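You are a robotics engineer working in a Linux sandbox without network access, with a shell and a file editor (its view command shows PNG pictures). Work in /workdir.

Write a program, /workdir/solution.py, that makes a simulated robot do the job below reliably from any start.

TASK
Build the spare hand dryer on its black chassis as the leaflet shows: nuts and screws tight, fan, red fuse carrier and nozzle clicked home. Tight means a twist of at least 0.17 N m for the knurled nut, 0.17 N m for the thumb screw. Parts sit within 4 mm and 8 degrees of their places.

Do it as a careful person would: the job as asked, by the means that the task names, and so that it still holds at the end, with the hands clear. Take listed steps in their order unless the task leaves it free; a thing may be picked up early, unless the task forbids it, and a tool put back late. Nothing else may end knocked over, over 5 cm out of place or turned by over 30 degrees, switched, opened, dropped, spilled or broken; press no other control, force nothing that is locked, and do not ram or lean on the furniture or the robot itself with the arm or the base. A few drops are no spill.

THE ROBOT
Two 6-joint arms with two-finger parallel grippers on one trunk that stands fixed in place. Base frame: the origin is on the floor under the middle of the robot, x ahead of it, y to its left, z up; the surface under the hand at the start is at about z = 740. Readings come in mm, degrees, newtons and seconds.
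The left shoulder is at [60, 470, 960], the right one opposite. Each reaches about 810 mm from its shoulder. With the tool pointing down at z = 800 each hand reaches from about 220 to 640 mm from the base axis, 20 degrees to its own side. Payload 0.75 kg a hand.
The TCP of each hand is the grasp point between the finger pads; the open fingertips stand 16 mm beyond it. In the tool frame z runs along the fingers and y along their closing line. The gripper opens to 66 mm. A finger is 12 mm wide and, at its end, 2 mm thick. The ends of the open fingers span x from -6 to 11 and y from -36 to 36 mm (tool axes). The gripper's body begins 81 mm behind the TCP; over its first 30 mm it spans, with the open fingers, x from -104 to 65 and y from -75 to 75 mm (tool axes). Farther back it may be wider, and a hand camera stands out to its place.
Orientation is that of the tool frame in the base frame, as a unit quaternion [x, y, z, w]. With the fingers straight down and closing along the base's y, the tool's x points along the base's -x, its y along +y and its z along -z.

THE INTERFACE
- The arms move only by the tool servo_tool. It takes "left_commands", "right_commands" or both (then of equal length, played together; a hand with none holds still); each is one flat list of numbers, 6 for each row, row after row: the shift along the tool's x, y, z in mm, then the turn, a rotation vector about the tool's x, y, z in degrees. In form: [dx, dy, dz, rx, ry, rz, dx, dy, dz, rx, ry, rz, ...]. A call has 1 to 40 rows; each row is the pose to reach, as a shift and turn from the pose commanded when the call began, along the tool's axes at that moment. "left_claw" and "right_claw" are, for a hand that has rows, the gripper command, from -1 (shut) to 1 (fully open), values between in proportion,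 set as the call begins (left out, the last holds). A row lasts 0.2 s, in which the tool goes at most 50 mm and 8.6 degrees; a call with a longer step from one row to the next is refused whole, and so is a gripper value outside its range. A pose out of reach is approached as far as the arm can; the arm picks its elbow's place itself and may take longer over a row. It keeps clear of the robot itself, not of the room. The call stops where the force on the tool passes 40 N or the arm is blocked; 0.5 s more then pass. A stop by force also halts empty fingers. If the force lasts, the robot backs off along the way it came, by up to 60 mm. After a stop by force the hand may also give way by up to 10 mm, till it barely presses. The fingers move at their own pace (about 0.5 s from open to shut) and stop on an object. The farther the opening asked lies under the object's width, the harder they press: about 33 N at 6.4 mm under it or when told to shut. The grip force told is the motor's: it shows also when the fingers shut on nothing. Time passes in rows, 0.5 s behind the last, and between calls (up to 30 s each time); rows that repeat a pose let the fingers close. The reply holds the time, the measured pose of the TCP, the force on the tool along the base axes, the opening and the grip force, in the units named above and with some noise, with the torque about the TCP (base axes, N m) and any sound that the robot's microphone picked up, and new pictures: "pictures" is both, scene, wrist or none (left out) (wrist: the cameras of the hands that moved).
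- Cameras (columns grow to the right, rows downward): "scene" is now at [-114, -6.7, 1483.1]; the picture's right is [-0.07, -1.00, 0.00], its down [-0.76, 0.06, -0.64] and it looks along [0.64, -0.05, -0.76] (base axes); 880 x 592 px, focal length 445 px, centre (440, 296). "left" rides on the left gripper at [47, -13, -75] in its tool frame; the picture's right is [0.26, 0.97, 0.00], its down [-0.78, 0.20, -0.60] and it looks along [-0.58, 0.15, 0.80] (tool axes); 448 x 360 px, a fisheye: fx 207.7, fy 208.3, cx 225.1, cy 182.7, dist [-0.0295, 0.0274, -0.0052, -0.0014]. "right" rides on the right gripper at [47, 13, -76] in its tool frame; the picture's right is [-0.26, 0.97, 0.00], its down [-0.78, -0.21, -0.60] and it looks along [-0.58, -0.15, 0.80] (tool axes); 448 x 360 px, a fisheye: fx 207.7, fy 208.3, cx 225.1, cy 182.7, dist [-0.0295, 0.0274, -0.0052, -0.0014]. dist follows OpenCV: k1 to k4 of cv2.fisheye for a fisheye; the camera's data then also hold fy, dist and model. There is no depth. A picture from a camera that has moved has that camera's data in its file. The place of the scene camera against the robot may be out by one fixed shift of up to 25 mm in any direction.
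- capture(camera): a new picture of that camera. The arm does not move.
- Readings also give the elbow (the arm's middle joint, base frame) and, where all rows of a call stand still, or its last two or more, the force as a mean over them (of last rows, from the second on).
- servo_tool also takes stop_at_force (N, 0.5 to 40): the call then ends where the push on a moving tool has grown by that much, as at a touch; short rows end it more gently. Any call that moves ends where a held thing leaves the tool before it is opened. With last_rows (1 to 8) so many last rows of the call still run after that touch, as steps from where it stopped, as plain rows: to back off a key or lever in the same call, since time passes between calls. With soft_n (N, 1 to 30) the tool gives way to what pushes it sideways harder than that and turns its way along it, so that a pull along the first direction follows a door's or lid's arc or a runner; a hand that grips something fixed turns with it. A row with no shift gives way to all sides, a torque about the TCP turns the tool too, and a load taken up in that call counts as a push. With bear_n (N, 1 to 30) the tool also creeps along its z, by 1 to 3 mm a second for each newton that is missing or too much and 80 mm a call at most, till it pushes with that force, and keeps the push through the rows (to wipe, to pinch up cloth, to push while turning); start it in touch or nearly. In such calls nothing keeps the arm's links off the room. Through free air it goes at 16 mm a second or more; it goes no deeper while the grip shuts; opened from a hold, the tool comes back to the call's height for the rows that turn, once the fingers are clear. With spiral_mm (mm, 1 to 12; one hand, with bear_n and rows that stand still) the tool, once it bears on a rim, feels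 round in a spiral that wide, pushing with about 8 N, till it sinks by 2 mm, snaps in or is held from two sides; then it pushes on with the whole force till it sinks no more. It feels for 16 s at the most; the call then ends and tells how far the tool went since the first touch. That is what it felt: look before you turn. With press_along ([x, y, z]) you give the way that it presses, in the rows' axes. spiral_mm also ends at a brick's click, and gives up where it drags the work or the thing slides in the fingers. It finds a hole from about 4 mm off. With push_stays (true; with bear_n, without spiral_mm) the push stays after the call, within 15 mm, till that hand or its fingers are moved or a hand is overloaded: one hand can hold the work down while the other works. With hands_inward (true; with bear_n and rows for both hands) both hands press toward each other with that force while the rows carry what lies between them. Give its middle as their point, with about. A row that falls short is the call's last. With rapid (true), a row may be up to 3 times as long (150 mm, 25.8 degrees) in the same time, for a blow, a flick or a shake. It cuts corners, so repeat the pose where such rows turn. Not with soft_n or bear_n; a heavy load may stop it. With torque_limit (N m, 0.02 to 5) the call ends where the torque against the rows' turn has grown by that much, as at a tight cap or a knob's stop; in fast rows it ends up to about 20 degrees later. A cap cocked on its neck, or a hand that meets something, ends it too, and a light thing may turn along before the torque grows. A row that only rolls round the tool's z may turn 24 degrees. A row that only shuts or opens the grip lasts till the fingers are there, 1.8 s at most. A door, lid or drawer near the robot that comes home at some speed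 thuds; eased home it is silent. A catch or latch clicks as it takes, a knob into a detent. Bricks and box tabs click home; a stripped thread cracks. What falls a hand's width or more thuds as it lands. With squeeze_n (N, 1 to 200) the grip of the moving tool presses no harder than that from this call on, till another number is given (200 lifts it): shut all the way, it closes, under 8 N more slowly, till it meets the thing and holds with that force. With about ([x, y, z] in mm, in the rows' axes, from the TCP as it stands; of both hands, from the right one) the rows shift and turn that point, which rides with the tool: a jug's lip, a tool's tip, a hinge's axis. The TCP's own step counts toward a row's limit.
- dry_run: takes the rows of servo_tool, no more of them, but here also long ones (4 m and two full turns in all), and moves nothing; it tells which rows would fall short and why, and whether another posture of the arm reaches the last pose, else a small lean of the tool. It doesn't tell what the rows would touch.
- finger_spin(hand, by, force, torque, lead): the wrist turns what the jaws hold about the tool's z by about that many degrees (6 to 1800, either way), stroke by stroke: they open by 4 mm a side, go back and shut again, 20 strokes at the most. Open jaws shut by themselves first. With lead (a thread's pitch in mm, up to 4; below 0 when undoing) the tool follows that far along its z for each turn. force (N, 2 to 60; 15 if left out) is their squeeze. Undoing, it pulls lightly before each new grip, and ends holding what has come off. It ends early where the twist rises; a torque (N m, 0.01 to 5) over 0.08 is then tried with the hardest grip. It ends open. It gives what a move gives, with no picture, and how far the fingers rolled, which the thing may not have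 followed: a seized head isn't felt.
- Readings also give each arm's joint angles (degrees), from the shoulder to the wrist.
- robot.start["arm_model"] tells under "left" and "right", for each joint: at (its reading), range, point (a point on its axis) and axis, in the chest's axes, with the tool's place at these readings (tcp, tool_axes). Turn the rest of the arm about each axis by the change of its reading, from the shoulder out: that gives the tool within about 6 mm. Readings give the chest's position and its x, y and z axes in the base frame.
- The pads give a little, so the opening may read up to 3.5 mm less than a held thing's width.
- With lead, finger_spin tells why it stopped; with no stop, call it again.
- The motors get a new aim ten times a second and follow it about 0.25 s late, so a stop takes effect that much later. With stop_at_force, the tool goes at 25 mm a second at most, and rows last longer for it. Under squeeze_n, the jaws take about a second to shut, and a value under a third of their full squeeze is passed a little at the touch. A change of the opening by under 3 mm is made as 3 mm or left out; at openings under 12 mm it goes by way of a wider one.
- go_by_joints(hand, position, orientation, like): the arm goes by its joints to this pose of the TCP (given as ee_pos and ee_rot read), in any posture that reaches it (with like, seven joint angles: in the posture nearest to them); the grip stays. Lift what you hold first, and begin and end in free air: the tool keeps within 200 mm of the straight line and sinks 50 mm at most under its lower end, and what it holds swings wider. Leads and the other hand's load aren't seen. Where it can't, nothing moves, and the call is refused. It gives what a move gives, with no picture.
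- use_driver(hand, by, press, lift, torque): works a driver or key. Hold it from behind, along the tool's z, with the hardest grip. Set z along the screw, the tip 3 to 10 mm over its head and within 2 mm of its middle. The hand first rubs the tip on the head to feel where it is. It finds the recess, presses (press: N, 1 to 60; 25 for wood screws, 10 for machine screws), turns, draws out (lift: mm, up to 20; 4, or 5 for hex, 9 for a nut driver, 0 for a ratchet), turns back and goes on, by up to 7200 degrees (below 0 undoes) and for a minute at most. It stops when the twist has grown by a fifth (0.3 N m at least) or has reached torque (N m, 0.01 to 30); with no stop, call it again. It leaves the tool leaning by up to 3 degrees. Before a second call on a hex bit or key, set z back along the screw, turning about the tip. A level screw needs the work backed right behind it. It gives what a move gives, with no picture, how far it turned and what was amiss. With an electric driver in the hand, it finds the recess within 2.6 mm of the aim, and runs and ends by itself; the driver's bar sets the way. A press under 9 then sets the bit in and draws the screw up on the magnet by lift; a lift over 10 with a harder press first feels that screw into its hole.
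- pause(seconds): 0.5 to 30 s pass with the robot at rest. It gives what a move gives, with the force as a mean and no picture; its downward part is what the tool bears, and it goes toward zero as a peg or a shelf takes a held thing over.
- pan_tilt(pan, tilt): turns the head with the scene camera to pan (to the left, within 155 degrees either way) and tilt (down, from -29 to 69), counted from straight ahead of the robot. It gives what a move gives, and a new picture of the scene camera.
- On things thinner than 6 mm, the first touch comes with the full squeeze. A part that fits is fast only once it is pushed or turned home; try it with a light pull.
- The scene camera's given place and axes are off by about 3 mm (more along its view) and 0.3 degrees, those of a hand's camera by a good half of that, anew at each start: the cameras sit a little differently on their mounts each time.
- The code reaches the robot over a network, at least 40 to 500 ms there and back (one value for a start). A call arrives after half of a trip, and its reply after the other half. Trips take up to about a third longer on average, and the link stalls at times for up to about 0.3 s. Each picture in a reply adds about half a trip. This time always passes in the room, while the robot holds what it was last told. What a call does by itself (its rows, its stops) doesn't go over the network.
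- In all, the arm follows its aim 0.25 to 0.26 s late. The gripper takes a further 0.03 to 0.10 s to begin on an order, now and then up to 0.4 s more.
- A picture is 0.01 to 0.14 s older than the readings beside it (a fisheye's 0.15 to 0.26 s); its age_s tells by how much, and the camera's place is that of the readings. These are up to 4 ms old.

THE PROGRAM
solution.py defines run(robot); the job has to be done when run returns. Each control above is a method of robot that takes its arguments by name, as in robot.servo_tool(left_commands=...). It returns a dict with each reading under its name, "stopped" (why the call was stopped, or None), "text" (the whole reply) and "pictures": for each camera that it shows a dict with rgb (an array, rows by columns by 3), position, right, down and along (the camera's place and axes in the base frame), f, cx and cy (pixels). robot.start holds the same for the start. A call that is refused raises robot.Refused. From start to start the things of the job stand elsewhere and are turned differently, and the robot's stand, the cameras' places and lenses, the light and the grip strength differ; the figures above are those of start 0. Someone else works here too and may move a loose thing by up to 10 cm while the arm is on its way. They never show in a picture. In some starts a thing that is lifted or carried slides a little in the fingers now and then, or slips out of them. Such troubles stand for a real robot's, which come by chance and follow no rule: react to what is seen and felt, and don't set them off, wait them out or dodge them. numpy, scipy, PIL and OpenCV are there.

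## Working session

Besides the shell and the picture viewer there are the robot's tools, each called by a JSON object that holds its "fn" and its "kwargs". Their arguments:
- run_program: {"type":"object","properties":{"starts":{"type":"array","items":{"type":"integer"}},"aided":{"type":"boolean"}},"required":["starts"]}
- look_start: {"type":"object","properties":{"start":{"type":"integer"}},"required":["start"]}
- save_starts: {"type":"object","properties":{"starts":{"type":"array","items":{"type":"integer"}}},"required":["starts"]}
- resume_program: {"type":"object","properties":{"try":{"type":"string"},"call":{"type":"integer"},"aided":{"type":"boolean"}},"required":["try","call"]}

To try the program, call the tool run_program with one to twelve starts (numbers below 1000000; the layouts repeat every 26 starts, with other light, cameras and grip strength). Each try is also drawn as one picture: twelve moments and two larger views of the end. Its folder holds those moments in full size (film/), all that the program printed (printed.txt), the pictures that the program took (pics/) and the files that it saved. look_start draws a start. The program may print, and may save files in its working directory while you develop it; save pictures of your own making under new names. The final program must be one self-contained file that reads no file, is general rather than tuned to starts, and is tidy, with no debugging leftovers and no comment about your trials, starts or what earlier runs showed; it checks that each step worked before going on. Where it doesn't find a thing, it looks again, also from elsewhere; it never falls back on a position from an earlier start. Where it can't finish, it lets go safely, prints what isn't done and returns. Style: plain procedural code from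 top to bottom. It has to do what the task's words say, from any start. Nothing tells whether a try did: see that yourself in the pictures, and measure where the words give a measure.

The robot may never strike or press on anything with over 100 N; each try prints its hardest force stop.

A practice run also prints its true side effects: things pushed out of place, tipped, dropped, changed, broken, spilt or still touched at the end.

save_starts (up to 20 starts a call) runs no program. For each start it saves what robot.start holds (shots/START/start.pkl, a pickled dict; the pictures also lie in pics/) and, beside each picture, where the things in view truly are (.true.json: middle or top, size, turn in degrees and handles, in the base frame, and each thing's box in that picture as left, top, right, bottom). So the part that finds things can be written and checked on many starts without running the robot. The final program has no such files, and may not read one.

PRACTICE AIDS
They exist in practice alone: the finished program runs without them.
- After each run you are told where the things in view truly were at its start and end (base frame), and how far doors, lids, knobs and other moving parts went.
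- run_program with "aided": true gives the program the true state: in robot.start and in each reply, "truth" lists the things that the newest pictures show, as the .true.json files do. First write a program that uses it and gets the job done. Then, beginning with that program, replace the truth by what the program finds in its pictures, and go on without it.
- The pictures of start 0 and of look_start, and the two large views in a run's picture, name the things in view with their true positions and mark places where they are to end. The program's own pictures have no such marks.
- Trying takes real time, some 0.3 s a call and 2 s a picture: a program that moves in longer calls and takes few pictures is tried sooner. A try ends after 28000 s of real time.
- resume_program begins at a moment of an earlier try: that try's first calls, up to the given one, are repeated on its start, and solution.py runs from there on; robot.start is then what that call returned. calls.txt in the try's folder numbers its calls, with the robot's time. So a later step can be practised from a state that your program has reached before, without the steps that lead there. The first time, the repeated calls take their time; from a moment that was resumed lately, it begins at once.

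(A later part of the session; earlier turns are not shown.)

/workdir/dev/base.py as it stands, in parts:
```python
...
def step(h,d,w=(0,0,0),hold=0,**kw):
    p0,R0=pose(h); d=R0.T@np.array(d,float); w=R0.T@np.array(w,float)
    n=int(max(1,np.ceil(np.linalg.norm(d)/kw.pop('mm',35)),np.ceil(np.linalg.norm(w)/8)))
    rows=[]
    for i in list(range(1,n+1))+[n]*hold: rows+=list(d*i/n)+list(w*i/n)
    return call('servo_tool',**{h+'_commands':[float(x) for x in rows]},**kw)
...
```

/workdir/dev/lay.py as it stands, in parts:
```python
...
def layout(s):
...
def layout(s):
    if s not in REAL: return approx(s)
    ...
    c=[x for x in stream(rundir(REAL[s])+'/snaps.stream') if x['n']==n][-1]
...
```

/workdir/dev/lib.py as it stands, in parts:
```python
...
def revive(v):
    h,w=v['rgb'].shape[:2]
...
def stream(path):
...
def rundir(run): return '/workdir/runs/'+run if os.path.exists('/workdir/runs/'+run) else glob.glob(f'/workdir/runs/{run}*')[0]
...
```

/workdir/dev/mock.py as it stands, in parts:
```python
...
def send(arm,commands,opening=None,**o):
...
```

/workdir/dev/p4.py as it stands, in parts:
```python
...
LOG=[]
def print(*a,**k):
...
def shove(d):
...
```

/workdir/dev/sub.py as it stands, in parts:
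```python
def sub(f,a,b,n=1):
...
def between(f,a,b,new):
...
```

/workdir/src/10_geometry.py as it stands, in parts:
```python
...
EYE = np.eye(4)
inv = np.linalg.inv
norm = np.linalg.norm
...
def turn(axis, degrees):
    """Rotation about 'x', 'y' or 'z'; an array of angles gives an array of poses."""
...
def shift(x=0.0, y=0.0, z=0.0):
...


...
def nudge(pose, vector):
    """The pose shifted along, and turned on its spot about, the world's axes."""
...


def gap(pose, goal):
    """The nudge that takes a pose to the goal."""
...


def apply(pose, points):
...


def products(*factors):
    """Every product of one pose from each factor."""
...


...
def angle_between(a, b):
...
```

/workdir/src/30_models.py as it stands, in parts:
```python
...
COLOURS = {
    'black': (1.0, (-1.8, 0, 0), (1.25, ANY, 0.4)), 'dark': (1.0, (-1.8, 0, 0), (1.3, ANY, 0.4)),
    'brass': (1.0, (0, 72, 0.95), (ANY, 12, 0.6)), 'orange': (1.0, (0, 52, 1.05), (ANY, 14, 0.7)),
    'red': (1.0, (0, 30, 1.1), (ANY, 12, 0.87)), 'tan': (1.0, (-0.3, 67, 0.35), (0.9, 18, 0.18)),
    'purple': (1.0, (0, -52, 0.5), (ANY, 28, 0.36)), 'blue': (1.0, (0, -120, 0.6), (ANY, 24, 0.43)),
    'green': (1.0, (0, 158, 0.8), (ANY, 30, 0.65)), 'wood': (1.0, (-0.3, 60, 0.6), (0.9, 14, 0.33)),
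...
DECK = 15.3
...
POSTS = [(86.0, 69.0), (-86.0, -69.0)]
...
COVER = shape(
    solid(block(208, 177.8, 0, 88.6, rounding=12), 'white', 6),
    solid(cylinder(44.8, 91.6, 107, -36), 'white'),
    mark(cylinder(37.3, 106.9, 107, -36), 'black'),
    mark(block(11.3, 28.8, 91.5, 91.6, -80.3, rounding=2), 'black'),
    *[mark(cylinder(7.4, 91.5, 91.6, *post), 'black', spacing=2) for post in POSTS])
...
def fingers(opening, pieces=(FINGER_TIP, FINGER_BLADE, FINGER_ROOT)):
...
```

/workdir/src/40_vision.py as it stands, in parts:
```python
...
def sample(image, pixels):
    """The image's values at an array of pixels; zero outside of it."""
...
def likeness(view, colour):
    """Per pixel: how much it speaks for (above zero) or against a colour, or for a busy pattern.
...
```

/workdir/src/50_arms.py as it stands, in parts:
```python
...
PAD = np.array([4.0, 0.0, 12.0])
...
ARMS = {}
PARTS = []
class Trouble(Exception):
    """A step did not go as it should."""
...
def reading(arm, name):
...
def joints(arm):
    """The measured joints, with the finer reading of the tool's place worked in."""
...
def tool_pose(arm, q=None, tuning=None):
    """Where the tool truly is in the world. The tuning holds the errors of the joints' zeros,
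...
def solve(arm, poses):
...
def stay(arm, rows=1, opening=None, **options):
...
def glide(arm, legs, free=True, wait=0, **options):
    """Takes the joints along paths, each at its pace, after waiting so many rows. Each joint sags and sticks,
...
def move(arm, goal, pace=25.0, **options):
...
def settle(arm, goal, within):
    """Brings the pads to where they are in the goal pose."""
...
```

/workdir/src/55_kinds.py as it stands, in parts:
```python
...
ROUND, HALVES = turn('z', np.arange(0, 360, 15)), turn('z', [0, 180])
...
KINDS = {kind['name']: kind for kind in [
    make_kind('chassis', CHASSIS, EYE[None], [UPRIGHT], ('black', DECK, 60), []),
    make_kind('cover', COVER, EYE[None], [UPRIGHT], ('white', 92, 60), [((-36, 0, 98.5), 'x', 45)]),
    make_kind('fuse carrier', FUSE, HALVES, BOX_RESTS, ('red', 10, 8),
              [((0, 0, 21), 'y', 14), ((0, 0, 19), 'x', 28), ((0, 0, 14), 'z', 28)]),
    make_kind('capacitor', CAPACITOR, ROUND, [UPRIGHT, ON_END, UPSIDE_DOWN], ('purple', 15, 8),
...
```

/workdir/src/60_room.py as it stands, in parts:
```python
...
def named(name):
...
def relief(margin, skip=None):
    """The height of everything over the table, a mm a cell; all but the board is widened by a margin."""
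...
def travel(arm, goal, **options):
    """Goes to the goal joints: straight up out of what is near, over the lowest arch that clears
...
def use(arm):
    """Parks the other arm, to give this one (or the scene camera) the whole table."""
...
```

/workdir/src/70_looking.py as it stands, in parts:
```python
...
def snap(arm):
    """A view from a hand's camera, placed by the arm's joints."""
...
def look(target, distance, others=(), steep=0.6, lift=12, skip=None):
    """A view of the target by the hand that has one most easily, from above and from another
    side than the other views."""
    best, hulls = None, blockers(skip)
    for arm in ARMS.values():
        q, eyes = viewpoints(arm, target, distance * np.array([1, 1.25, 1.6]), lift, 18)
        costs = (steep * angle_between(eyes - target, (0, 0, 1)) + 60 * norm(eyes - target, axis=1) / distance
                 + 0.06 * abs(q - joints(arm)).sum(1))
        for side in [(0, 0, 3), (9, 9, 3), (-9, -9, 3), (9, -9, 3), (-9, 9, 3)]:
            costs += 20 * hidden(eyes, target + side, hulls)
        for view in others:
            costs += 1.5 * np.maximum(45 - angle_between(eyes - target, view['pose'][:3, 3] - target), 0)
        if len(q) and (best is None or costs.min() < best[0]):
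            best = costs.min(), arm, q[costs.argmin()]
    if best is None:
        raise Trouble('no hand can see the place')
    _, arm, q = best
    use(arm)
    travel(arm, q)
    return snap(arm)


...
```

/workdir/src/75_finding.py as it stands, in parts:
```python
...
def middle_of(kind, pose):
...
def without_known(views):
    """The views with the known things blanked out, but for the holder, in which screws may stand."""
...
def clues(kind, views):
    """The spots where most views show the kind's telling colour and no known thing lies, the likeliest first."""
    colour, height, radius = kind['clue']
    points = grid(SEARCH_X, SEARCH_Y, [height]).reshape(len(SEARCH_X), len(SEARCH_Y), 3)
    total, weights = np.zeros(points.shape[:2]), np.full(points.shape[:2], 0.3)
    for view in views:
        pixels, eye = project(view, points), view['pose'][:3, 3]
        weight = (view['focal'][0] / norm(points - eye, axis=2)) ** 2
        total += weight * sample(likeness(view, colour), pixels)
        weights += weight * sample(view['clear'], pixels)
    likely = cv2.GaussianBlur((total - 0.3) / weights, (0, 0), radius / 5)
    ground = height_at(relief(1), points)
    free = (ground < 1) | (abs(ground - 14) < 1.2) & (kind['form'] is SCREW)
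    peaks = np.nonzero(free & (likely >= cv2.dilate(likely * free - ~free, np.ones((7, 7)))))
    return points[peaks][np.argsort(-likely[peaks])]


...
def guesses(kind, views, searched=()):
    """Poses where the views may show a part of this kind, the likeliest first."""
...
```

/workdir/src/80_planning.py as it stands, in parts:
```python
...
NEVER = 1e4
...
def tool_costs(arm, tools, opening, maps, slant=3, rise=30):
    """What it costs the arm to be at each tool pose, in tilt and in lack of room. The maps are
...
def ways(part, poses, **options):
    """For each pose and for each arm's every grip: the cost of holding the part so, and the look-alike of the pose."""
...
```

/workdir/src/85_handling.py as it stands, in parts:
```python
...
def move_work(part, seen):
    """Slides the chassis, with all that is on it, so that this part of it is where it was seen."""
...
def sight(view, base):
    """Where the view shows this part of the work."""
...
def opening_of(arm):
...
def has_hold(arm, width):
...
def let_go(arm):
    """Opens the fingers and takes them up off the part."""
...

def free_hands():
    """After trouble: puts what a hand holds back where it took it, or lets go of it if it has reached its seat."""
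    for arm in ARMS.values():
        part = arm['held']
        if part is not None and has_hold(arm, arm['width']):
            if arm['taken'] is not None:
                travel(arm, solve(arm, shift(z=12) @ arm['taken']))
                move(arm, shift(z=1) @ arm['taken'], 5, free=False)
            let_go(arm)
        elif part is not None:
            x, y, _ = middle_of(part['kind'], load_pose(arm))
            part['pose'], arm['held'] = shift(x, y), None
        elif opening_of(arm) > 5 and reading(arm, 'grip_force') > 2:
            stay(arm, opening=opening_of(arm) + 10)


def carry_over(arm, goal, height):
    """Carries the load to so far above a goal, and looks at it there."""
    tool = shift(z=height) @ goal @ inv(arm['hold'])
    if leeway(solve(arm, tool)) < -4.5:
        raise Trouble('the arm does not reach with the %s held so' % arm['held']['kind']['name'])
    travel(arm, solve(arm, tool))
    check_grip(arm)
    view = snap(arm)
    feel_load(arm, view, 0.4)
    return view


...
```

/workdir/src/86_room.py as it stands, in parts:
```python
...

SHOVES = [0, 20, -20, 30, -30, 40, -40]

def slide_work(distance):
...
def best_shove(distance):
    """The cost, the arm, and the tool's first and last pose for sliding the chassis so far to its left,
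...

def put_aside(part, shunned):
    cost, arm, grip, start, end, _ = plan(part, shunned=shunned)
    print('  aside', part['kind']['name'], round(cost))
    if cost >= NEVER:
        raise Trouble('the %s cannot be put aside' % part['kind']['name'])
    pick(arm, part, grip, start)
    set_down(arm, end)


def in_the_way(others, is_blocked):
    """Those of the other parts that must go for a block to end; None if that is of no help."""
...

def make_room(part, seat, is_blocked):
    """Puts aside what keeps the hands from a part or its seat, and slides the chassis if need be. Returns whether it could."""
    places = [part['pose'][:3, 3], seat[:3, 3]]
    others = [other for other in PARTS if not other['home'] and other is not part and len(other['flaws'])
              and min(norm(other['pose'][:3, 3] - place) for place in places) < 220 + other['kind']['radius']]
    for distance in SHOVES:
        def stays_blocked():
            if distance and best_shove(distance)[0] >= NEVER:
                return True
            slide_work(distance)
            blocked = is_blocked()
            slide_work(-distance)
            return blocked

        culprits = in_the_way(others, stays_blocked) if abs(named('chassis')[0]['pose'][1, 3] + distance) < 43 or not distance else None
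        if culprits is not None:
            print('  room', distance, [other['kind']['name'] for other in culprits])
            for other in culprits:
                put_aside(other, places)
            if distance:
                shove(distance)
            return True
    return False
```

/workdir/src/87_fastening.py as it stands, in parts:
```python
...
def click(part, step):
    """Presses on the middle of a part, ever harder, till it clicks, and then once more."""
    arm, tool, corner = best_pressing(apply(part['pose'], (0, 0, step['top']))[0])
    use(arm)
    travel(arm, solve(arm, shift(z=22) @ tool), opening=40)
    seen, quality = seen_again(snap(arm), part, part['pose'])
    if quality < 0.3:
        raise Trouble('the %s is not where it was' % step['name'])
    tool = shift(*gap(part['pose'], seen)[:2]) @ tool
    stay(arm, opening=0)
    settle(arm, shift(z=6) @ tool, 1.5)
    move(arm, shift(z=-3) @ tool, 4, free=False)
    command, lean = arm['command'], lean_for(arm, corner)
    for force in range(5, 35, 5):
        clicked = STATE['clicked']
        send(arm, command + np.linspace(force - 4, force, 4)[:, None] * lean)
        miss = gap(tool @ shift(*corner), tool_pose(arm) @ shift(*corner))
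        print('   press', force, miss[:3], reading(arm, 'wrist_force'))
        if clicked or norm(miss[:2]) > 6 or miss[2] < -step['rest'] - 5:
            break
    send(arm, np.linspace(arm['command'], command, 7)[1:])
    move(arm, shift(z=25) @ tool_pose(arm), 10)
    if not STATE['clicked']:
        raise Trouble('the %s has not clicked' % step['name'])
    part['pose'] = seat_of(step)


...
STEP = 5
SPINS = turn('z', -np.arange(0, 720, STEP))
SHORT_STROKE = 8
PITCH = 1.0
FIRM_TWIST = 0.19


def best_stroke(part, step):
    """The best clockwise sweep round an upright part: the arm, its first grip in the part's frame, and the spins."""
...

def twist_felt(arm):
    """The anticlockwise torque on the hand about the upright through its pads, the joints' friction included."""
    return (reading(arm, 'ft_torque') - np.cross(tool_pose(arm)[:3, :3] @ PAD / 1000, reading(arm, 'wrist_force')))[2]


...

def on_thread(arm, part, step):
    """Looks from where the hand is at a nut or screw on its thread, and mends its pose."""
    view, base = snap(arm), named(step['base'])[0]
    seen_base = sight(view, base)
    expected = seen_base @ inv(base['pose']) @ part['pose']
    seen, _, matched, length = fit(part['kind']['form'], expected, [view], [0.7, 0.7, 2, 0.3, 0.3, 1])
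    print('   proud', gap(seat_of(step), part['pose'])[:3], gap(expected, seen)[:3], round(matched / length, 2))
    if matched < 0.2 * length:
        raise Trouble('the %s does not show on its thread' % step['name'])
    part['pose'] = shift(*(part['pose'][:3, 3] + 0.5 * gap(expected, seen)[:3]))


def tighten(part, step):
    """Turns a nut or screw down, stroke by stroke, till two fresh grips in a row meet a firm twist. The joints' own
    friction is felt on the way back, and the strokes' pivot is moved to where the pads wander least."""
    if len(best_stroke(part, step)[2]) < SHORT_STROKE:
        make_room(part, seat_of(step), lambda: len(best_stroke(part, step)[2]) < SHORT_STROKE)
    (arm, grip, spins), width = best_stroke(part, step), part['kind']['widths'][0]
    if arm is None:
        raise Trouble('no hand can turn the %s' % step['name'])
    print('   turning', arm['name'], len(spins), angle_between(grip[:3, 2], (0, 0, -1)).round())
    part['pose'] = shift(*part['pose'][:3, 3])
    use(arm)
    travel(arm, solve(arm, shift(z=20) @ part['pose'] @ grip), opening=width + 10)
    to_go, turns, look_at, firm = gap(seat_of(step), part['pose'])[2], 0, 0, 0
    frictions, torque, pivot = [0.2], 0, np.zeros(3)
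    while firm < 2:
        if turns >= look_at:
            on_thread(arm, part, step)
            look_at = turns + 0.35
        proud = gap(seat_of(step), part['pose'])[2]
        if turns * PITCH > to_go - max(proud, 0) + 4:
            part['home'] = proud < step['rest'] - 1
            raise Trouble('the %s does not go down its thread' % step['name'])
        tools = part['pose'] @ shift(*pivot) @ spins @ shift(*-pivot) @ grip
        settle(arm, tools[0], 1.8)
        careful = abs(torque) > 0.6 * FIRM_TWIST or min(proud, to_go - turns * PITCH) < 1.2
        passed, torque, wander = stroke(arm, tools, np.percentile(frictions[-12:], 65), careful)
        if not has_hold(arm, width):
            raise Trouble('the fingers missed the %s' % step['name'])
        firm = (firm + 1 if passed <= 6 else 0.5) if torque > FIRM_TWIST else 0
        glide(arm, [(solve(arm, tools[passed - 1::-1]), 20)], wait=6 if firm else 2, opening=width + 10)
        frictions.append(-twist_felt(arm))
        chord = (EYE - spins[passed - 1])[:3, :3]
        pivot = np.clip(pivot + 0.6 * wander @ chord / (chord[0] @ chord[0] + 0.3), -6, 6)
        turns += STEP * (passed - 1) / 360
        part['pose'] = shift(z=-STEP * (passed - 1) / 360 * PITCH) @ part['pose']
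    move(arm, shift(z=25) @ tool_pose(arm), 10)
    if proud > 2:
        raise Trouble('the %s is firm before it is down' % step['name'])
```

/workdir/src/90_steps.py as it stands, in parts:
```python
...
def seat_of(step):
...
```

```bash
cd /workdir; cat dev/sub.py; grep proud runs/042_start164/debug.txt | awk 'NR%2==0' | cut -c1-110 | tail -22; grep proud runs/042_start188/debug.txt | cut -c1-110 | sed -n '1,3p;14,20p;30,40p'; cat runs/043_start133/debug.txt | cut -c1-170 | head -50; sed -n 1,60p src/40_vision.py
```

```text
def sub(f,a,b,n=1):
    f='/workdir/'+f; s=open(f).read(); assert a in s,(f,a); open(f,'w').write(s.replace(a,b) if n==0 else s.replace(a,b,n))
def between(f,a,b,new):
    f='/workdir/'+f; s=open(f).read(); i=s.index(a); j=s.index(b,i+1) if b else len(s); open(f,'w').write(s[:i]+new+s[j:])
 325    proud [ 0.   -0.32  5.67] [-0.02  0.12 -0.41] 0.64
 348    proud [-0.04 -0.32  4.67] [-0.02 -0.05 -0.09] 0.7
 369    proud [-0.07 -0.21  3.88] [-0.03 -0.03  0.01] 0.73
 392    proud [-0.1  -0.25  3.13] [-0.04  0.04 -0.03] 0.73
 414    proud [-0.13 -0.19  2.36] [-0.06 -0.07  0.17] 0.73
 435    proud [-0.15 -0.22  1.64] [ 0.07  0.08 -0.16] 0.69
 459    proud [-0.11 -0.2   0.74] [ 0.13 -0.05  0.01] 0.76
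 486    proud [-0.02 -0.19 -0.07] [ 0.09  0.02 -0.04] 0.74
 561    proud [-0.84 -0.01  5.29] [0.71 0.26 1.16] 0.89
 580    proud [-0.4   0.21  5.2 ] [0.13 0.17 0.26] 0.76
 600    proud [-0.38  0.4   4.5 ] [ 0.14  0.05 -0.04] 0.72
 614    proud [-0.32  0.51  3.52] [-0.14  0.06  0.18] 0.7
 631    proud [-0.46  0.61  2.64] [-0.1   0.14  0.22] 0.74
 657    proud [-0.61  0.71  1.71] [0.01 0.16 0.26] 0.75
 223    proud [0.54 0.8  5.47] [ 0.76 -0.49 -0.81] 0.68
 232    proud [0.92 0.55 4.45] [ 0.48 -0.21 -1.03] 0.52
 242    proud [1.16 0.45 3.33] [ 0.13 -0.37 -0.6 ] 0.52
 375    proud [0.68 0.27 4.16] [ 0.38  0.27 -0.  ] 0.84
 382    proud [0.86 0.4  3.66] [-0.01  0.25  0.02] 0.83
 388    proud [0.86 0.52 3.17] [ 0.14 -0.04 -0.02] 0.82
 392    proud [0.93 0.51 2.66] [0.03 0.15 0.28] 0.84
 396    proud [0.94 0.58 2.3 ] [ 0.11 -0.    0.19] 0.83
 400    proud [1.   0.58 1.9 ] [ 0.05 -0.06 -0.  ] 0.8
 404    proud [1.03 0.55 1.4 ] [ 0.04 -0.02  0.04] 0.8
  44 cost 4.500000128298462
  51 open 12.6
  52 -- [-0.6 -0.8  0. ] 0
  53 4 [ 0.1 -0.2  0.3 -0.1  0.  -0.2] [15.  -2.1  0.2] [([470.0, 30.0, 795.0], -90.0)]
  54 8 [-22.7 -29.1   1.4  -1.2   0.7  -2.8] [ 8.  -0.1 -2.6] [([446.0, 4.0, 795.0], -91.0)]
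  55 -- [0.6 0.8 0. ] 8
  56 4 [ 2.2  5.5 -0.8  0.4  0.1  0. ] [-3.1 -4.1 -6.2] [([448.0, 10.0, 795.0], -92.0)]
  57 8 [18.  23.4 -0.3  0.9 -0.8  1.8] [-3.9 -6.1 -8.2] [([465.0, 25.0, 795.0], -91.0)]
  58 -- [ 0.6 -0.8  0. ] 8
  59 4 [11.7  9.8  4.6 -0.6 -0.8  1.1] [12.4 -3.7 -5.6] [([477.0, 35.0, 797.0], -90.0)]
  60 8 [ 9.8  5.8  5.8 -1.1 -0.8  0.9] [ 1.4  5.  -7.7] [([475.0, 32.0, 798.0], -90.0)]
  61 12 [ 4.4 -3.2  7.1 -1.5 -0.8  0.1] [-1.5  8.  -8.9] [([469.0, 24.0, 798.0], -91.0)]
  62 16 [ -0.5 -15.8  10.9  -2.4  -1.3  -0.7] [ 3.4  4.5 -7.6] [([463.0, 14.0, 800.0], -92.0)]
  63 20 [ -6.5 -26.3  12.4  -3.3  -1.3  -1.5] [13.9 -3.7 -6.9] [([456.0, 5.0, 801.0], -92.0)]
  64 24 [-12.2 -35.1  13.8  -3.8  -1.3  -2.2] [11.9 -3.5 -5.8] [([450.0, -3.0, 801.0], -93.0)]
  65 -- [-0.6  0.8  0. ] 0
  66 4 [-5.   1.9 -6.2  1.   0.6 -0.7] [-11.4   7.5  -5.5] [([446.0, -3.0, 798.0], -92.0)]
  67 8 [-5.5  3.3 -7.7  1.4  0.7 -0.8] [-5.1  0.  -3.5] [([445.0, -3.0, 797.0], -92.0)]
  68 12 [ -2.3  10.2 -10.7   1.9   1.1  -0.2] [ 0.4 -4.5 -3.4] [([449.0, 3.0, 796.0], -92.0)]
  69 16 [ -2.9  11.6 -11.8   2.1   1.4  -0.2] [-6.2 -1.5 -1.1] [([449.0, 4.0, 795.0], -92.0)]
  70 20 [ -2.8  13.2 -11.9   2.5   1.4  -0.3] [-19.1   6.7  -2.5] [([449.0, 5.0, 795.0], -91.0)]
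  71 24 [ -2.8  13.4 -11.9   2.5   1.5  -0.2] [-12.6   0.3  -1.2] [([449.0, 5.0, 795.0], -91.0)]
  72 28 [ -2.4  16.3 -11.8   3.    1.6  -0.3] [-11.4  -2.6   2.1] [([450.0, 6.0, 795.0], -91.0)]
  73 32 [ -2.   18.  -12.2   3.2   1.6  -0.2] [-15.4  -1.6   0.9] [([451.0, 8.0, 795.0], -90.0)]
  74 36 [ -2.   18.2 -12.2   3.2   1.6  -0.2] [-8.8 -9.   3. ] [([451.0, 8.0, 795.0], -90.0)]
  77 @ end clock 232 real 253 cpu 2 rss 104

# ---------------------------------------------------------------- fitting shapes to pictures

def project(view, points):
    local = (points - view['pose'][:3, 3]) @ view['pose'][:3, :3]
    if view['lens'] is None:
        scale = 1 / np.maximum(local[..., 2], 1)
    else:
        side = np.hypot(local[..., 0], local[..., 1]) + 1e-9
        angle = np.minimum(np.arctan2(side, local[..., 2]), 1.6)
        scale = angle * np.polyval(view['lens'], angle * angle) / side
    return local[..., :2] * scale[..., None] * view['focal'] + view['centre']


def project_with_slopes(view, points):
    """The pixels of points, and how far they move for a mm along x, y and z."""
    pixels = project(view, points + np.r_[np.zeros((1, 3)), 0.1 * np.eye(3)][:, None])
    return pixels[0], np.moveaxis(pixels[1:] - pixels[0], 0, -1) * 10


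def sample(image, pixels):
    """The image's values at an array of pixels; zero outside of it."""
    pixels = np.asarray(pixels, np.float32)
    if pixels.size == 0:
        return np.zeros(pixels.shape[:-1] + image.shape[2:], np.float32)
    values = cv2.remap(image, pixels.reshape(len(pixels), -1, 2), None, cv2.INTER_LINEAR)
    return values.reshape(pixels.shape[:-1] + image.shape[2:])


def camera_pose(picture):
    pose = shift(*picture['position'])
    pose[:3, :3] = Rotation.from_matrix(np.c_[picture['right'], picture['down'], picture['along']]).as_matrix()
    return pose


def make_view(picture, pose):
    """A picture with its camera's pose, its clear part and the directions of its edges."""
    rgb = np.asarray(picture['rgb'], np.float32)
    fisheye = picture.get('model') == 'fisheye'
    view = dict(rgb=rgb, pose=pose, lens=np.r_[picture['dist'][::-1], 1] if fisheye else None,
                focal=np.array([picture['f'], picture.get('fy', picture['f'])]),
                centre=np.array([picture['cx'], picture['cy']]) - 0.5,
                clear=np.zeros(rgb.shape[:2], np.float32), tone=rgb @ TONE, white=np.full(3, 150.0), hues={},
                blockers=[])
    view['clear'][3:-3, 3:-3] = 1
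    if fisheye:
        rows, columns = np.indices(rgb.shape[:2])
        view['clear'] *= np.hypot(columns - view['centre'][0], rows - view['centre'][1]) < 1.04 * picture['f']
    smooth = cv2.GaussianBlur(view['tone'], (0, 0), 0.9)
    dx, dy = cv2.Sobel(smooth, -1, 1, 0) / 8, cv2.Sobel(smooth, -1, 0, 1) / 8
    tensor = np.dstack([(dx * dx - dy * dy).sum(2), (2 * dx * dy).sum(2), (dx * dx + dy * dy).sum(2)])
    tensor = cv2.GaussianBlur(tensor, (0, 0), 0.8)
    view['grain'] = tensor[..., :2] / (tensor[..., 2] + (1.5 + 0.02 * smooth[..., 0]) ** 2)[..., None]
    return view


def blank_out(view, form, pose, margin=3):
    """Takes the pixels that a shape covers out of the view's clear part."""
    for corners in form['solids']:
        lines = corners[:, None, None] + (corners - corners[:, None])[:, ::len(corners) // 12 + 1, None] * [[0], [0.2], [0.5]]
```

```bash
cd /workdir; cp -r src src_042; python3 - <<'E'
exec(open('/workdir/dev/sub.py').read())
# ---- tightening
sub('src/87_fastening.py',"FIRM_TWIST = 0.19\n","TIGHT = 0.17\nFIRM = 0.08\nNEARLY_DOWN = 3.0\n")
between('src/87_fastening.py','def twist_felt(arm):','def on_thread(',
'''def sweep(arm, tools, **options):
    """Goes through the tool poses. Returns the anticlockwise torque on the hand about the upright through
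    its pads, the joints' friction included."""
    glide(arm, [(solve(arm, tools), 20)], **options)
    return (reading(arm, 'ft_torque') - np.cross(tool_pose(arm)[:3, :3] @ PAD / 1000, reading(arm, 'wrist_force')))[2]


def stroke(arm, part, work, proud):
    """Turns the part through the legs of a stroke and comes back. The fingers take a fresh grip after a leg in which
    the twist was firm or the pads wandered, and the pivot is moved to where they wander least."""
    width, gripped_at = part['kind']['widths'][0], None
    for leg, idle in zip(work['legs'], work['idle']):
        if gripped_at is None:
            gripped_at = leg[0] - 1
            tools = part['pose'] @ shift(*work['pivot']) @ SPINS @ shift(*-work['pivot']) @ work['grip']
            settle(arm, tools[gripped_at], 1.8)
        pressed = shift(z=-1 if proud > NEARLY_DOWN else 0) @ tools[leg]
        felt = sweep(arm, pressed, free=False, wait=2 * (gripped_at == leg[0] - 1), opening=0)
        if not has_hold(arm, width):
            raise Trouble('the fingers missed the %s' % part['kind']['name'])
        work['twists'].append(felt - np.percentile(idle[-12:], 70) if proud < NEARLY_DOWN else 0)
        wander = gap(tools[leg[-1]] @ shift(*PAD), tool_pose(arm) @ shift(*PAD))[:3] * (1, 1, 0)
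        print('   leg', leg[-1], round(felt, 2), round(work['twists'][-1], 2), wander[:2].round(1))
        if work['twists'][-1] < FIRM:
            idle.append(felt)
        if work['twists'][-1] >= FIRM or norm(wander) > 3.5:
            stay(arm, opening=width + 10)
        if opening_of(arm) > width + 4 or leg is work['legs'][-1]:
            chord = (EYE - SPINS[leg[-1] - gripped_at])[:3, :3]
            work['pivot'] = np.clip(work['pivot'] + 0.6 * wander @ chord / (chord[0] @ chord[0] + 0.3), -6, 6)
            gripped_at = None
    sweep(arm, tools[leg[-1]::-1], wait=2, opening=width + 10)


def is_tight(twists):
    """Whether enough of the last grips have met a firm twist; it takes more of them if none read as tight,
    for the twist eases before it can be read."""
    firm = [twist_felt for twist_felt in twists[-20:] if twist_felt >= FIRM]
    return len(firm) >= (7 if max(firm, default=0) >= TIGHT else 13)


''')
between('src/87_fastening.py','def tighten(part, step):',None,
'''def tighten(part, step):
    """Turns a nut or screw down, stroke by stroke, and on with the hardest grip till it is tight. Its twist is what
    the hand feels beyond the joints' friction, which is first felt with open fingers."""
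    if len(best_stroke(part, step)[2]) < SHORT_STROKE:
        make_room(part, seat_of(step), lambda: len(best_stroke(part, step)[2]) < SHORT_STROKE)
    arm, grip, spins = best_stroke(part, step)
    if arm is None:
        raise Trouble('no hand can turn the %s' % step['name'])
    print('   turning', arm['name'], len(spins), angle_between(grip[:3, 2], (0, 0, -1)).round())
    legs = np.array_split(np.arange(1, len(spins)), (len(spins) + 7) // 9)
    work = dict(grip=grip, legs=legs, idle=[[] for _ in legs], twists=[], pivot=np.zeros(3))
    part['pose'] = shift(*part['pose'][:3, 3])
    use(arm)
    travel(arm, solve(arm, shift(z=20) @ part['pose'] @ grip), opening=part['kind']['widths'][0] + 10)
    on_thread(arm, part, step)
    tools = part['pose'] @ spins @ grip
    settle(arm, tools[0], 1.8)
    for _ in range(2):
        for leg, idle in zip(legs, work['idle']):
            idle.append(sweep(arm, tools[leg]))
        sweep(arm, tools[::-1])
    sinking, look_at = STEP * (len(spins) - 1) / 360 * PITCH, 0
    for turned in np.arange(0, 12, sinking):
        if turned >= look_at:
            on_thread(arm, part, step)
            look_at = turned + 0.35
        proud = gap(seat_of(step), part['pose'])[2]
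        if turned < 1:
            to_go = proud + turned
        if is_tight(work['twists']) or turned - (to_go - proud) > 2:
            break
        stroke(arm, part, work, proud)
        if work['twists'][-1] < FIRM:
            part['pose'] = shift(z=-sinking) @ part['pose']
        else:
            to_go += sinking / 2
    move(arm, shift(z=25) @ tool_pose(arm), 10)
    print('   twists', np.round(work['twists'][-20:], 2), round(proud, 1), round(turned, 1))
    if proud > NEARLY_DOWN:
        part['home'] = proud < step['rest'] - 1
        raise Trouble('the %s does not go down its thread' % step['name'])
''')
sub('src/87_fastening.py','range(5, 35, 5)','range(5, 40, 5)')
sub('src/87_fastening.py','work[','turning[',0)
sub('src/87_fastening.py','part, work, proud','part, turning, proud',0)
sub('src/87_fastening.py','    work = dict','    turning = dict')
sub('src/87_fastening.py','[twist_felt for twist_felt in twists[-20:] if twist_felt >= FIRM]','[felt for felt in twists[-20:] if felt >= FIRM]')
# ---- slips
between('src/85_handling.py','def free_hands():','def carry_over(',
'''def free_hands():
    """After trouble: puts what a hand holds back where it took it, or lets go of it if it has reached its seat."""
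    for arm in ARMS.values():
        part, is_open = arm['held'], reading(arm, 'grip_force') < 2
        if part is not None:
            is_held = has_hold(arm, arm['width'])
            if arm['taken'] is not None and opening_of(arm) > 1.5:
                if is_held or norm(gap(arm['taken'], tool_pose(arm))[:3]) > 35:
                    travel(arm, solve(arm, shift(z=12 if is_held else 20) @ arm['taken']))
                if is_held:
                    move(arm, shift(z=1) @ arm['taken'], 5, free=False)
            let_go(arm)
            if not is_held:
                part['pose'] = shift(*middle_of(part['kind'], part['pose'])[:2])
        elif opening_of(arm) > 1.5 and not is_open:
            stay(arm, opening=opening_of(arm) + 10)


''')
# ---- dragging
between('src/86_room.py','SHOVES =','def put_aside(',
'''# The ways to drag the chassis: by which post, and by what offset. How it then turns goes by the radius of its friction.
DRAGS = [((*post, 83), distance * way) for distance in (22, 36) for way in ROUND[::3, :3, 0] for post in POSTS]
FRICTION_RADIUS = 140


def dragged(post, offset):
    """The pose of the chassis after a post is dragged by an offset."""
    pose = named('chassis')[0]['pose']
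    reach = pose[:3, :3] @ post * (1, 1, 0)
    around = np.cross((0, 0, 1), reach)
    spin = around @ offset / (FRICTION_RADIUS ** 2 + reach @ reach)
    return nudge(pose, np.r_[offset - spin * around, 0, 0, np.degrees(spin)])


def supposing(pose, question):
    """The answer to a question if the chassis were at this pose."""
    chassis = named('chassis')[0]
    was = chassis['pose']
    move_work(chassis, pose)
    answer = question()
    move_work(chassis, was)
    return answer


def best_drag(post, offset):
    """The cost, the arm and the tool's first pose for a drag; the chassis must stay near its place and push nothing."""
    end = dragged(post, offset)
    loose = [part for part in PARTS if not part['home'] and part['pose'] is not None]
    if work()['kind']['form'] is COVER or norm(end[:2, 3]) > 38 or any(
            (abs(apply(inv(end) @ part['pose'], part['kind']['points'])[:, :2]) < (106, 91)).all(1).any() for part in loose):
        return NEVER, None, None
    tools = products(named('chassis')[0]['pose'], shift(*post), ROUND, turn('y', np.arange(135, 226, 5)), shift(*-PAD))

    def costs_at(way):
        maps = relief(3), relief(9)
        return [tool_costs(arm, shift(*way + (0, 0, 14)) @ tools, 26, maps) for arm in ARMS.values()]

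    costs = np.maximum(costs_at(0 * offset), supposing(end, lambda: costs_at(offset)))
    side, tool = np.unravel_index(costs.argmin(), costs.shape)
    return costs.min(), list(ARMS.values())[side], tools[tool]


def drag(post, offset):
    """Takes the chassis by a post and drags it; the command leads ever more, till the hand has got there."""
    _, arm, tool = best_drag(post, offset)
    if arm is None:
        raise Trouble('no hand can drag the chassis')
    chassis = named('chassis')[0]
    grip = inv(chassis['pose']) @ tool
    use(arm)
    travel(arm, solve(arm, shift(z=30) @ tool), opening=26)
    tool = sight(snap(arm), chassis) @ grip
    settle(arm, shift(z=18) @ tool, 1.5)
    move(arm, tool, 6)
    stay(arm, opening=0)
    if not has_hold(arm, 12):
        raise Trouble('the fingers missed the post')
    start = tool_pose(arm)
    try:
        for _ in range(6):
            lack = solve(arm, shift(*offset) @ start) - joints(arm)
            send(arm, np.linspace(arm['command'], arm['command'] + 0.7 * lack, 9)[1:])
            print('   drag', gap(shift(*offset) @ start, tool_pose(arm)), reading(arm, 'wrist_force'))
            if norm(gap(shift(*offset) @ start, tool_pose(arm))[:2]) < 5:
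                break
        move(arm, tool_pose(arm), free=False)
    finally:
        move_work(chassis, dragged(post, gap(start @ shift(*PAD), tool_pose(arm) @ shift(*PAD))[:3] * (1, 1, 0)))
    stay(arm, opening=26)
    move(arm, shift(z=30) @ tool_pose(arm), 10)
    for _ in range(2):
        sight(look(apply(chassis['pose'], (0, 0, DECK))[0], 250, lift=25), chassis)


''')
between('src/86_room.py','def make_room(',None,
'''def make_room(part, seat, is_blocked):
    """Puts aside what keeps the hands from a part or its seat, and drags the chassis if need be. Returns whether it could."""
    places = [part['pose'][:3, 3], seat[:3, 3]]
    others = [other for other in PARTS if not other['home'] and other is not part and len(other['flaws'])
              and min(norm(other['pose'][:3, 3] - place) for place in places) < 220 + other['kind']['radius']]
    culprits, chosen = in_the_way(others, is_blocked), None
    for post, offset in DRAGS if culprits is None else []:
        def stays_blocked():
            return best_drag(post, offset)[0] >= NEVER or any(supposing(dragged(post, share * offset), is_blocked) for share in (1, 0.8))

        found = in_the_way(others, stays_blocked)
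        if found is not None and (chosen is None or len(found) < len(culprits)):
            culprits, chosen = found, (post, offset)
        if culprits == []:
            break
    print('  room', chosen, culprits and [other['kind']['name'] for other in culprits])
    for other in culprits or []:
        put_aside(other, places)
    if chosen:
        drag(*chosen)
    return culprits is not None
''')
# ---- finding big parts
sub('src/70_looking.py','np.array([1, 1.25, 1.6])','np.array([1, 1.25, 1.6, 2.3])')
E
sed -n '/^def likeness/,/^def /p' src/40_vision.py; cat dev/p4.py | head -40; ls dev; ls shots | wc -l
```

```text
def likeness(view, colour):
    """Per pixel: how much it speaks for (above zero) or against a colour, or for a busy pattern.
    Glare speaks against none."""
    if colour not in view['hues']:
        if 'features' not in view['hues']:
            view['hues']['features'] = colour_features(view)
        if colour == 'busy':
            likely = 2 * norm(view['grain'], axis=2) - 1
        else:
            worth, middle, reach = COLOURS[colour]
            distance = np.square(np.square((view['hues']['features'] - np.float32(middle)) / np.float32(reach)))
            likely = worth * (2 / (1 + distance @ np.ones(3, np.float32)) - 1)
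            if colour != 'white':
                likely = np.maximum(likely, worth * np.clip(view['hues']['features'][..., 0] * 8 - 1.8, -1, 0))
        view['hues'][colour] = (likely * view['clear']).astype(np.float32)
    return view['hues'][colour]


def colour_scores(form, pose, view, shifts, stride=1):
exec(open('/workdir/dev/lay.py').read())
LOG=[]
def print(*a,**k):
    if k: __builtins__.print(*a,**k)
    else: LOG.append(a)
def pick(arm,part,grip,start): arm['held']=part
def set_down(arm,end): arm['held']['pose']=end; arm['held']=None
def shove(d):
    c=best_shove(d); LOG.append(('  shove',round(c[0]),c[1]['name'])); slide_work(d)
for s in eval(sys.argv[1]):
    o=layout(s); out_=[]; t0=time.time()
    for p in PARTS: p.setdefault('flaws',p['kind']['flaws'].copy())
    for st in STEPS:
        c=[p for p in named(st['name']) if not p['home']]
        if not c: out_.append('-'); continue
        part=min(c,key=lambda p:plan(p,seat_of(st))[0]) if len(c)>1 else c[0]
        LOG.clear(); txt=(st['name'].split()[-1][:4] if st['name'] in('motor mount','knurled nut','thumb screw') else st['name'][:4])+':'
        try: arm,_=fetch(part,st); arm['held']=None
        except Trouble as e: txt=txt.upper()+'FAIL'+str(e)[:25]
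        part.update(pose=seat_of(st),home=True); end=''
        if st['fasten'] is tighten:
            try:
                if len(best_stroke(part, st)[2]) < SHORT_STROKE: make_room(part, seat_of(st), lambda: len(best_stroke(part, st)[2]) < SHORT_STROKE)
                arm,g,sp=best_stroke(part,st); end='(%s%d/%d)'%(arm['name'][0],5*len(sp)-5,angle_between(g[:3,2],(0,0,-1)).round())
            except Exception as e: end='(NONE!%s)'%e
        if st['fasten'] is click:
            try: best_pressing(apply(part['pose'], (0, 0, st['top']))[0])
            except Trouble: end='(NOPRESS!)'
        txt+='>'.join(str(a[1]) if 'plan' in a[0] else str(a) for a in LOG)+end
        out_.append(txt)
    print(s,o[:2],' '.join(out_),'%.0fs'%(time.time()-t0),flush=True)
a.py
an1.py
an10.py
an11.py
an2.py
an3.py
an3b.py
an4.py
an5.py
an6.py
an7.py
an8.py
an9.py
b1.py
b2.py
base.py
body.pkl
build.sh
ch.pkl
col.pkl
col.py
common.py
edge0.py
fing.py
harness.py
j.py
lay.py
lg.py
lib.py
m1.py
m2.py
mk.py
mk2.py
mk3.py
mk4.py
mk5.py
mock.py
mv.py
n1.py
p1.py
p2.py
p3.py
p4.py
p5.py
pa.py
recal.py
sg.py
show.py
show2.py
st.py
sub.py
t.py
t1.py
t2.py
t3.py
t4.py
t5.py
t6.py
t7.py
true.pkl
tw.py
tw2.py
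tw3.py
v.py
vis0.py
w.py
w2.py
x1.py
x2.py
x3.py
x4.py
x5.py
x6.py
x7.py
x8.py
x9.py
y1.py
y2.py
y3.py
y4.py
y5.py
y6.py
29
```

```bash
cd /workdir; python3 - <<'E'
exec(open('/workdir/dev/sub.py').read())
sub('src/87_fastening.py','''        if turning['twists'][-1] < FIRM:
            part['pose'] = shift(z=-sinking) @ part['pose']
        else:
            to_go += sinking / 2
''','''        part['pose'] = shift(z=-sinking) @ part['pose']
''')
sub('src/75_finding.py',"        total += weight * sample(likeness(view, colour), pixels)\n","        total += weight * sample(likeness(view, colour), pixels) / COLOURS.get(colour, [1])[0]\n")
sub('dev/p4.py',"""def shove(d):
    c=best_shove(d); LOG.append(('  shove',round(c[0]),c[1]['name'])); slide_work(d)""","""def drag(post,o):
    c=best_drag(post,o); LOG.append(('  drag',round(c[0]),c[1]['name'])); move_work(PARTS[0],dragged(post,o))""")
E
sed -n '60,120p' dev/lib.py; cat dev/lay.py; nproc; ls -d runs/*/views.stream | wc -l; (time python3 dev/p4.py "[3,20,25]") 2>&1 | cut -c1-900
```

```text
    pic=dict(rgb=v['rgb'],f=v['focal'][0],fy=v['focal'][1],cx=v['centre'][0]+.5,cy=v['centre'][1]+.5)
    if v['lens'] is not None: pic.update(model='fisheye',dist=v['lens'][:-1][::-1])
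    n=make_view(pic,v['pose']); n.update({k:x for k,x in v.items() if k not in('rgb','clear')}); n['clear']=np.unpackbits(v['clear'])[:h*w].reshape(h,w).astype('f4'); return n
def stream(path):
    with open(path, 'rb') as f:
        while True:
            try: yield pickle.load(f)
            except EOFError: return
def rundir(run): return '/workdir/runs/'+run if os.path.exists('/workdir/runs/'+run) else glob.glob(f'/workdir/runs/{run}*')[0]
def load(run):
    d=rundir(run)
    if os.path.exists(d+'/log.pkl'): return pickle.load(open(d+'/log.pkl','rb'))
    s=list(stream(d+'/snaps.stream'))
    return dict(log=list(stream(d+'/log.stream')),views=stream(d+'/views.stream'),snaps={x['n']:x for x in s},arms=s[-1]['arms'],origin=s[-1]['state']['origin'])
def recall(L,n):
    c=L['snaps'][n]
    PARTS[:] = [dict(p, kind=KINDS[p['kind']], flaws=KINDS[p['kind']]['flaws'].copy()) for p in c['parts']]
    ARMS.update({k: dict(a, held=None if a['held'] is None else PARTS[a['held']]) for k, a in c['arms'].items()})
    STATE.update(c['state']); STATE['reading']=[e[2] for e in L['log'] if e[4]<=n and 'left_ee_pos' in e[2]][-1]
def raw(v): return dict(v,rgb=v['rgb'].astype('f4'))
def restore_ck(name):
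    c = pickle.load(open('/workdir/ck/%s.pkl' % name, 'rb'))
    PARTS[:] = [dict(p, kind=KINDS[p['kind']]) for p in c['parts']]
    ARMS.update({n: dict(a, held=None if a['held'] is None else PARTS[a['held']]) for n, a in c['arms'].items()})
    STATE.update(c['state'])
    if not named('chassis'): PARTS.insert(0, dict(kind=KINDS['chassis'], pose=EYE, home=True))
def named(n): return [p for p in PARTS if p['kind']['name'] == n]
exec(open('/workdir/dev/lib.py').read())
def layout(s):
    T=[]
    for f in sorted(glob.glob(f'/workdir/shots/{s}/pics/*.true.json'))+sorted(glob.glob(f'/workdir/shots/{s+26}/pics/*.true.json')):
        for t in json.load(open(f))['things']:
            if not any(u['name']==t['name'] and norm(np.subtract(u['centre'],t['centre']))<8 for u in T): T.append(t)
    b=[t for t in T if t['name']=='grey work board'][0]; o=np.array([b['centre'][0]+35,b['centre'][1],749.])
    STATE['origin']=shift(*o)
    PARTS[:]=[dict(kind=KINDS['chassis'],pose=EYE,home=True)]
    for name,k in KINDS.items():
        if name in('chassis','screw holder'): continue
        ts=[t for t in T if t['name'].endswith(name)]
        if len(ts)<k['count']: print('  missing',name)
        for t in ts[:k['count']]:
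            yaw=t['yaw']+{'cover':90,'motor':180,'air filter':90}.get(name,0); tilt=t['tilt']
            R=turn('z',yaw)@turn('y' if k['round'] else 'x',tilt if tilt>3 else 0)
            P=shift(*(np.array(t['centre'])-o))@R@shift(*-k['middle'])
            lo=apply(P,k['form']['corners'])[:,2].min()
            if name=='thumb screw' and abs(lo-4)<1.5: PARTS.append(dict(kind=KINDS['screw holder'],pose=shift(P[0,3],P[1,3]+28),home=False))
            PARTS.append(dict(kind=k,pose=P,home=False,flaws=k['flaws'].copy(),truth=t))
    for n,side in (('left',1),('right',-1)):
        ARMS[n]=dict(name=n,side=side,shoulder=np.array([60,470*side,960.]),tuning=np.zeros(18),held=None)
    return o
approx=layout
REAL={0:'041_start104',2:'041_start106',3:'041_start107',5:'041_start109',7:'041_start111',9:'041_start113',12:'041_start116',14:'041_start118',15:'041_start119',17:'041_start121',18:'041_start122',20:'041_start124',4:'038_start30',19:'038_start45',8:'038_start34',1:'038_start27'}
def layout(s):
    if s not in REAL: return approx(s)
    n=[int(l.split()[0]) for l in open(glob.glob(rundir(REAL[s])+'/[dp][er]*.txt')[0] if 0 else rundir(REAL[s])+('/debug.txt' if os.path.exists(rundir(REAL[s])+'/debug.txt') else '/printed.txt')) if '@ stock' in l][0]
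    c=[x for x in stream(rundir(REAL[s])+'/snaps.stream') if x['n']==n][-1]
    PARTS[:] = [dict(p, kind=KINDS[p['kind']], flaws=KINDS[p['kind']]['flaws'].copy(),truth=dict(tilt=0,yaw=0)) for p in c['parts']]
    ARMS.update(c['arms']); STATE.update(c['state'])
    if s==5: named('thumb screw')[np.argmax([p['pose'][1,3] for p in named('thumb screw')])]['pose']=shift(-103,-363,0)
    return STATE['origin'][:3,3].round()
REAL.update({24:'042_start154',10:'042_start166',6:'042_start188'})
2
37
3 [456.  33.] moun:9 moun:249>99 moto:135>18 nut:24(l60/30) nut:160>18(r95/20) fan :20 air :35 heat:1 fuse:('  room', ((86.0, 69.0, 83), array([-25.46, -25.46,   0.  ])), [])>('  drag', 5, 'left')>284>71 capa:0 sens:0 cove:14 scre:14(l130/30) scre:0(r180/0) nozz:5 77s
20 [ 504. -171.] moun:29 moun:('  room', ((86.0, 69.0, 83), array([-15.56,  15.56,   0.  ])), [])>('  drag', 8, 'right')>159 moto:127>5 nut:24(r40/25) nut:105>0(r155/0) fan :163>5 air :129>0 heat:18 fuse:96 capa:27 sens:132>0 cove:0 scre:22(r100/40) scre:282>74(r180/0) nozz:0 72s
25 [470.  30.] moun:9 MOUN:FAILno hand can bring the mot('  room', None, None) moto:21 nut:23(l60/30) nut:47(r105/30) fan :25 air :33 heat:1 fuse:('  room', ((86.0, 69.0, 83), array([22.,  0.,  0.])), [])>('  drag', 6, 'left')>140 capa:0 sens:0 cove:27 scre:68(l110/35) scre:0(r180/0) nozz:18 47s

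real	3m17.721s
user	3m15.555s
sys	0m2.081s
```

```bash
cd /workdir; python3 - <<'E'
exec(open('/workdir/dev/lay.py').read())
layout(25)
for p in PARTS[1:]: print(p['kind']['name'],middle_of(p['kind'],p['pose']).round(),p.get('truth',{}).get('tilt'),p.get('truth',{}).get('yaw'))
for part in named('motor mount'):
    s,_=ways(part,part['pose'][None],slant=36); print(s.min())
E
ls shots/25/pics
```

```text
cover [  -9. -336.   53.] 0 -87.0
fuse carrier [128. 121.   7.] 90 -98.0
capacitor [-119.  252.   26.] 0 -78.0
air filter [-58. 300.  28.] 0 -39.0
sensor board [-152.  312.   27.] 0 -118.0
fan wheel [-187.   -1.    9.] 0 77.0
heater cassette [-58. 208.  28.] 0 -9.0
motor [ 92. 328.  25.] 0 105.0
knurled nut [ 96. 190.   7.] 0 103.0
knurled nut [-161.  143.    7.] 0 -88.0
nozzle [-172. -289.   13.] 0 152.0
thumb screw [-176. -364.   11.] 0 169.0
screw holder [-160. -185.    7.] None None
thumb screw [-160. -213.   15.] 0 90.0
motor mount [-215.  125.    1.] 90 -90.0
motor mount [ 80. 133.   6.] 0 36.0
10000.0
1.5000003929362375
000_left.json
000_left.png
000_left.true.json
000_right.json
000_right.png
000_right.true.json
000_scene.json
000_scene.png
000_scene.true.json
```

```bash
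cd /workdir; cat > dev/cv.py <<'E'
exec(open('/workdir/dev/lib.py').read())
import itertools
for run in sys.argv[1:]:
    d=rundir(run); vs=[]
    for v in stream(d+'/views.stream'):
        if v['tag']=='overview' or v['tag']=='scene': vs.append(v)
        if v['tag']=='inspect': break
    vs=[revive(v) for v in vs[-12:]]
    PARTS[:]=[dict(kind=KINDS['chassis'],pose=EYE,home=True)]
    T=[t for v in vs for t in v['truth'] or []]
    if not T: continue
    b=[t for t in T if t['name']=='grey work board'][0]; o=np.array([b['centre'][0]+35,b['centre'][1],749.])
    c=[t for t in T if t['name'].endswith('cover')][0]['centre']-o
    k=KINDS['cover']; sp=clues(k,without_known(vs))[:8]; t0=time.time()
    g=guesses(k,vs)
    print(run,c[:2],norm(sp[:,:2]-c[:2],axis=1).round(),[norm(middle_of(k,p)-c).round() for p in g],round(time.time()-t0),flush=True)
E
python3 dev/cv.py $(ls runs | grep '^04[12]')
```

```text
041_start104 [  27. -327.] [ 41. 322.  88. 214. 618. 497. 650. 362.] [np.float64(1.0)] 1
041_start106 [  10. -245.] [ 55. 228. 289. 463. 601. 608. 289. 645.] [np.float64(1.0)] 10
041_start107 [  10. -245.] [ 43. 415. 332. 641. 398. 640.] [np.float64(2.0)] 1
041_start109 [  10. -245.] [ 44. 661. 401.  48. 542. 245. 386. 257.] [np.float64(1.0)] 1
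041_start111 [  10. -245.] [347.  51.  53. 656. 392. 496. 277.] [np.float64(0.0)] 3
041_start113 [  13. -311.] [ 62. 375.  70. 224. 555. 359. 661.] [np.float64(2.0)] 1
041_start116 [   5. -294.] [ 45. 108. 288. 333. 434. 527. 654. 640.] [np.float64(1.0)] 1
041_start118 [ -18. -321.] [425.  57. 250. 281.  96. 615. 297. 506.] [np.float64(2.0)] 2
041_start119 [  10. -245.] [ 36. 204. 334. 417. 371. 286. 506. 633.] [np.float64(1.0)] 1
041_start121 [   4. -227.] [ 43. 290. 383. 270. 200. 622.] [np.float64(1.0)] 1
041_start122 [  10. -245.] [286.  29. 415. 400. 246. 519. 595. 641.] [np.float64(1.0)] 2
041_start124 [  10. -313.] [ 54. 430. 318.  90. 600. 425.] [np.float64(1.0)] 1
042_start133 [  10. -245.] [ 42. 420. 245. 400. 640. 637. 615.] [np.float64(1.0)] 1
042_start134 [  27. -309.] [ 45. 280. 454. 216. 421. 330. 588. 643.] [np.float64(1.0)] 1
042_start142 [   5. -294.] [ 57. 295. 107. 450. 463. 652. 660. 689.] [np.float64(1.0)] 1
042_start144 [ -18. -321.] [406.  55. 518. 620. 400. 291.] [np.float64(1.0)] 2
042_start149 [  -8. -228.] [ 41. 365. 369. 226. 193. 161. 558. 518.] [np.float64(1.0)] 1
042_start150 [  10. -313.] [ 59. 438. 323. 605. 627. 703. 420.] [np.float64(1.0)] 8
042_start154 [  10. -245.] [366.  40. 473. 410. 514. 591. 615.] [np.float64(1.0)] 3
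042_start158 [  10. -245.] [ 37.  41. 377. 232. 443. 561. 623. 264.] [np.float64(2.0)] 1
042_start164 [  13. -283.] [457.  37. 541. 235. 430. 326. 657.] [np.float64(1.0)] 8
042_start166 [  10. -281.] [ 32. 314. 462. 449. 532. 636. 332. 216.] [np.float64(1.0)] 1
042_start188 [   3. -286.] [411.  42. 521. 642. 596. 319.] [np.float64(1.0)] 7
042_start193 [   6. -264.] [674. 456.  39.  54. 527. 317.] [np.float64(1.0)] 3
```

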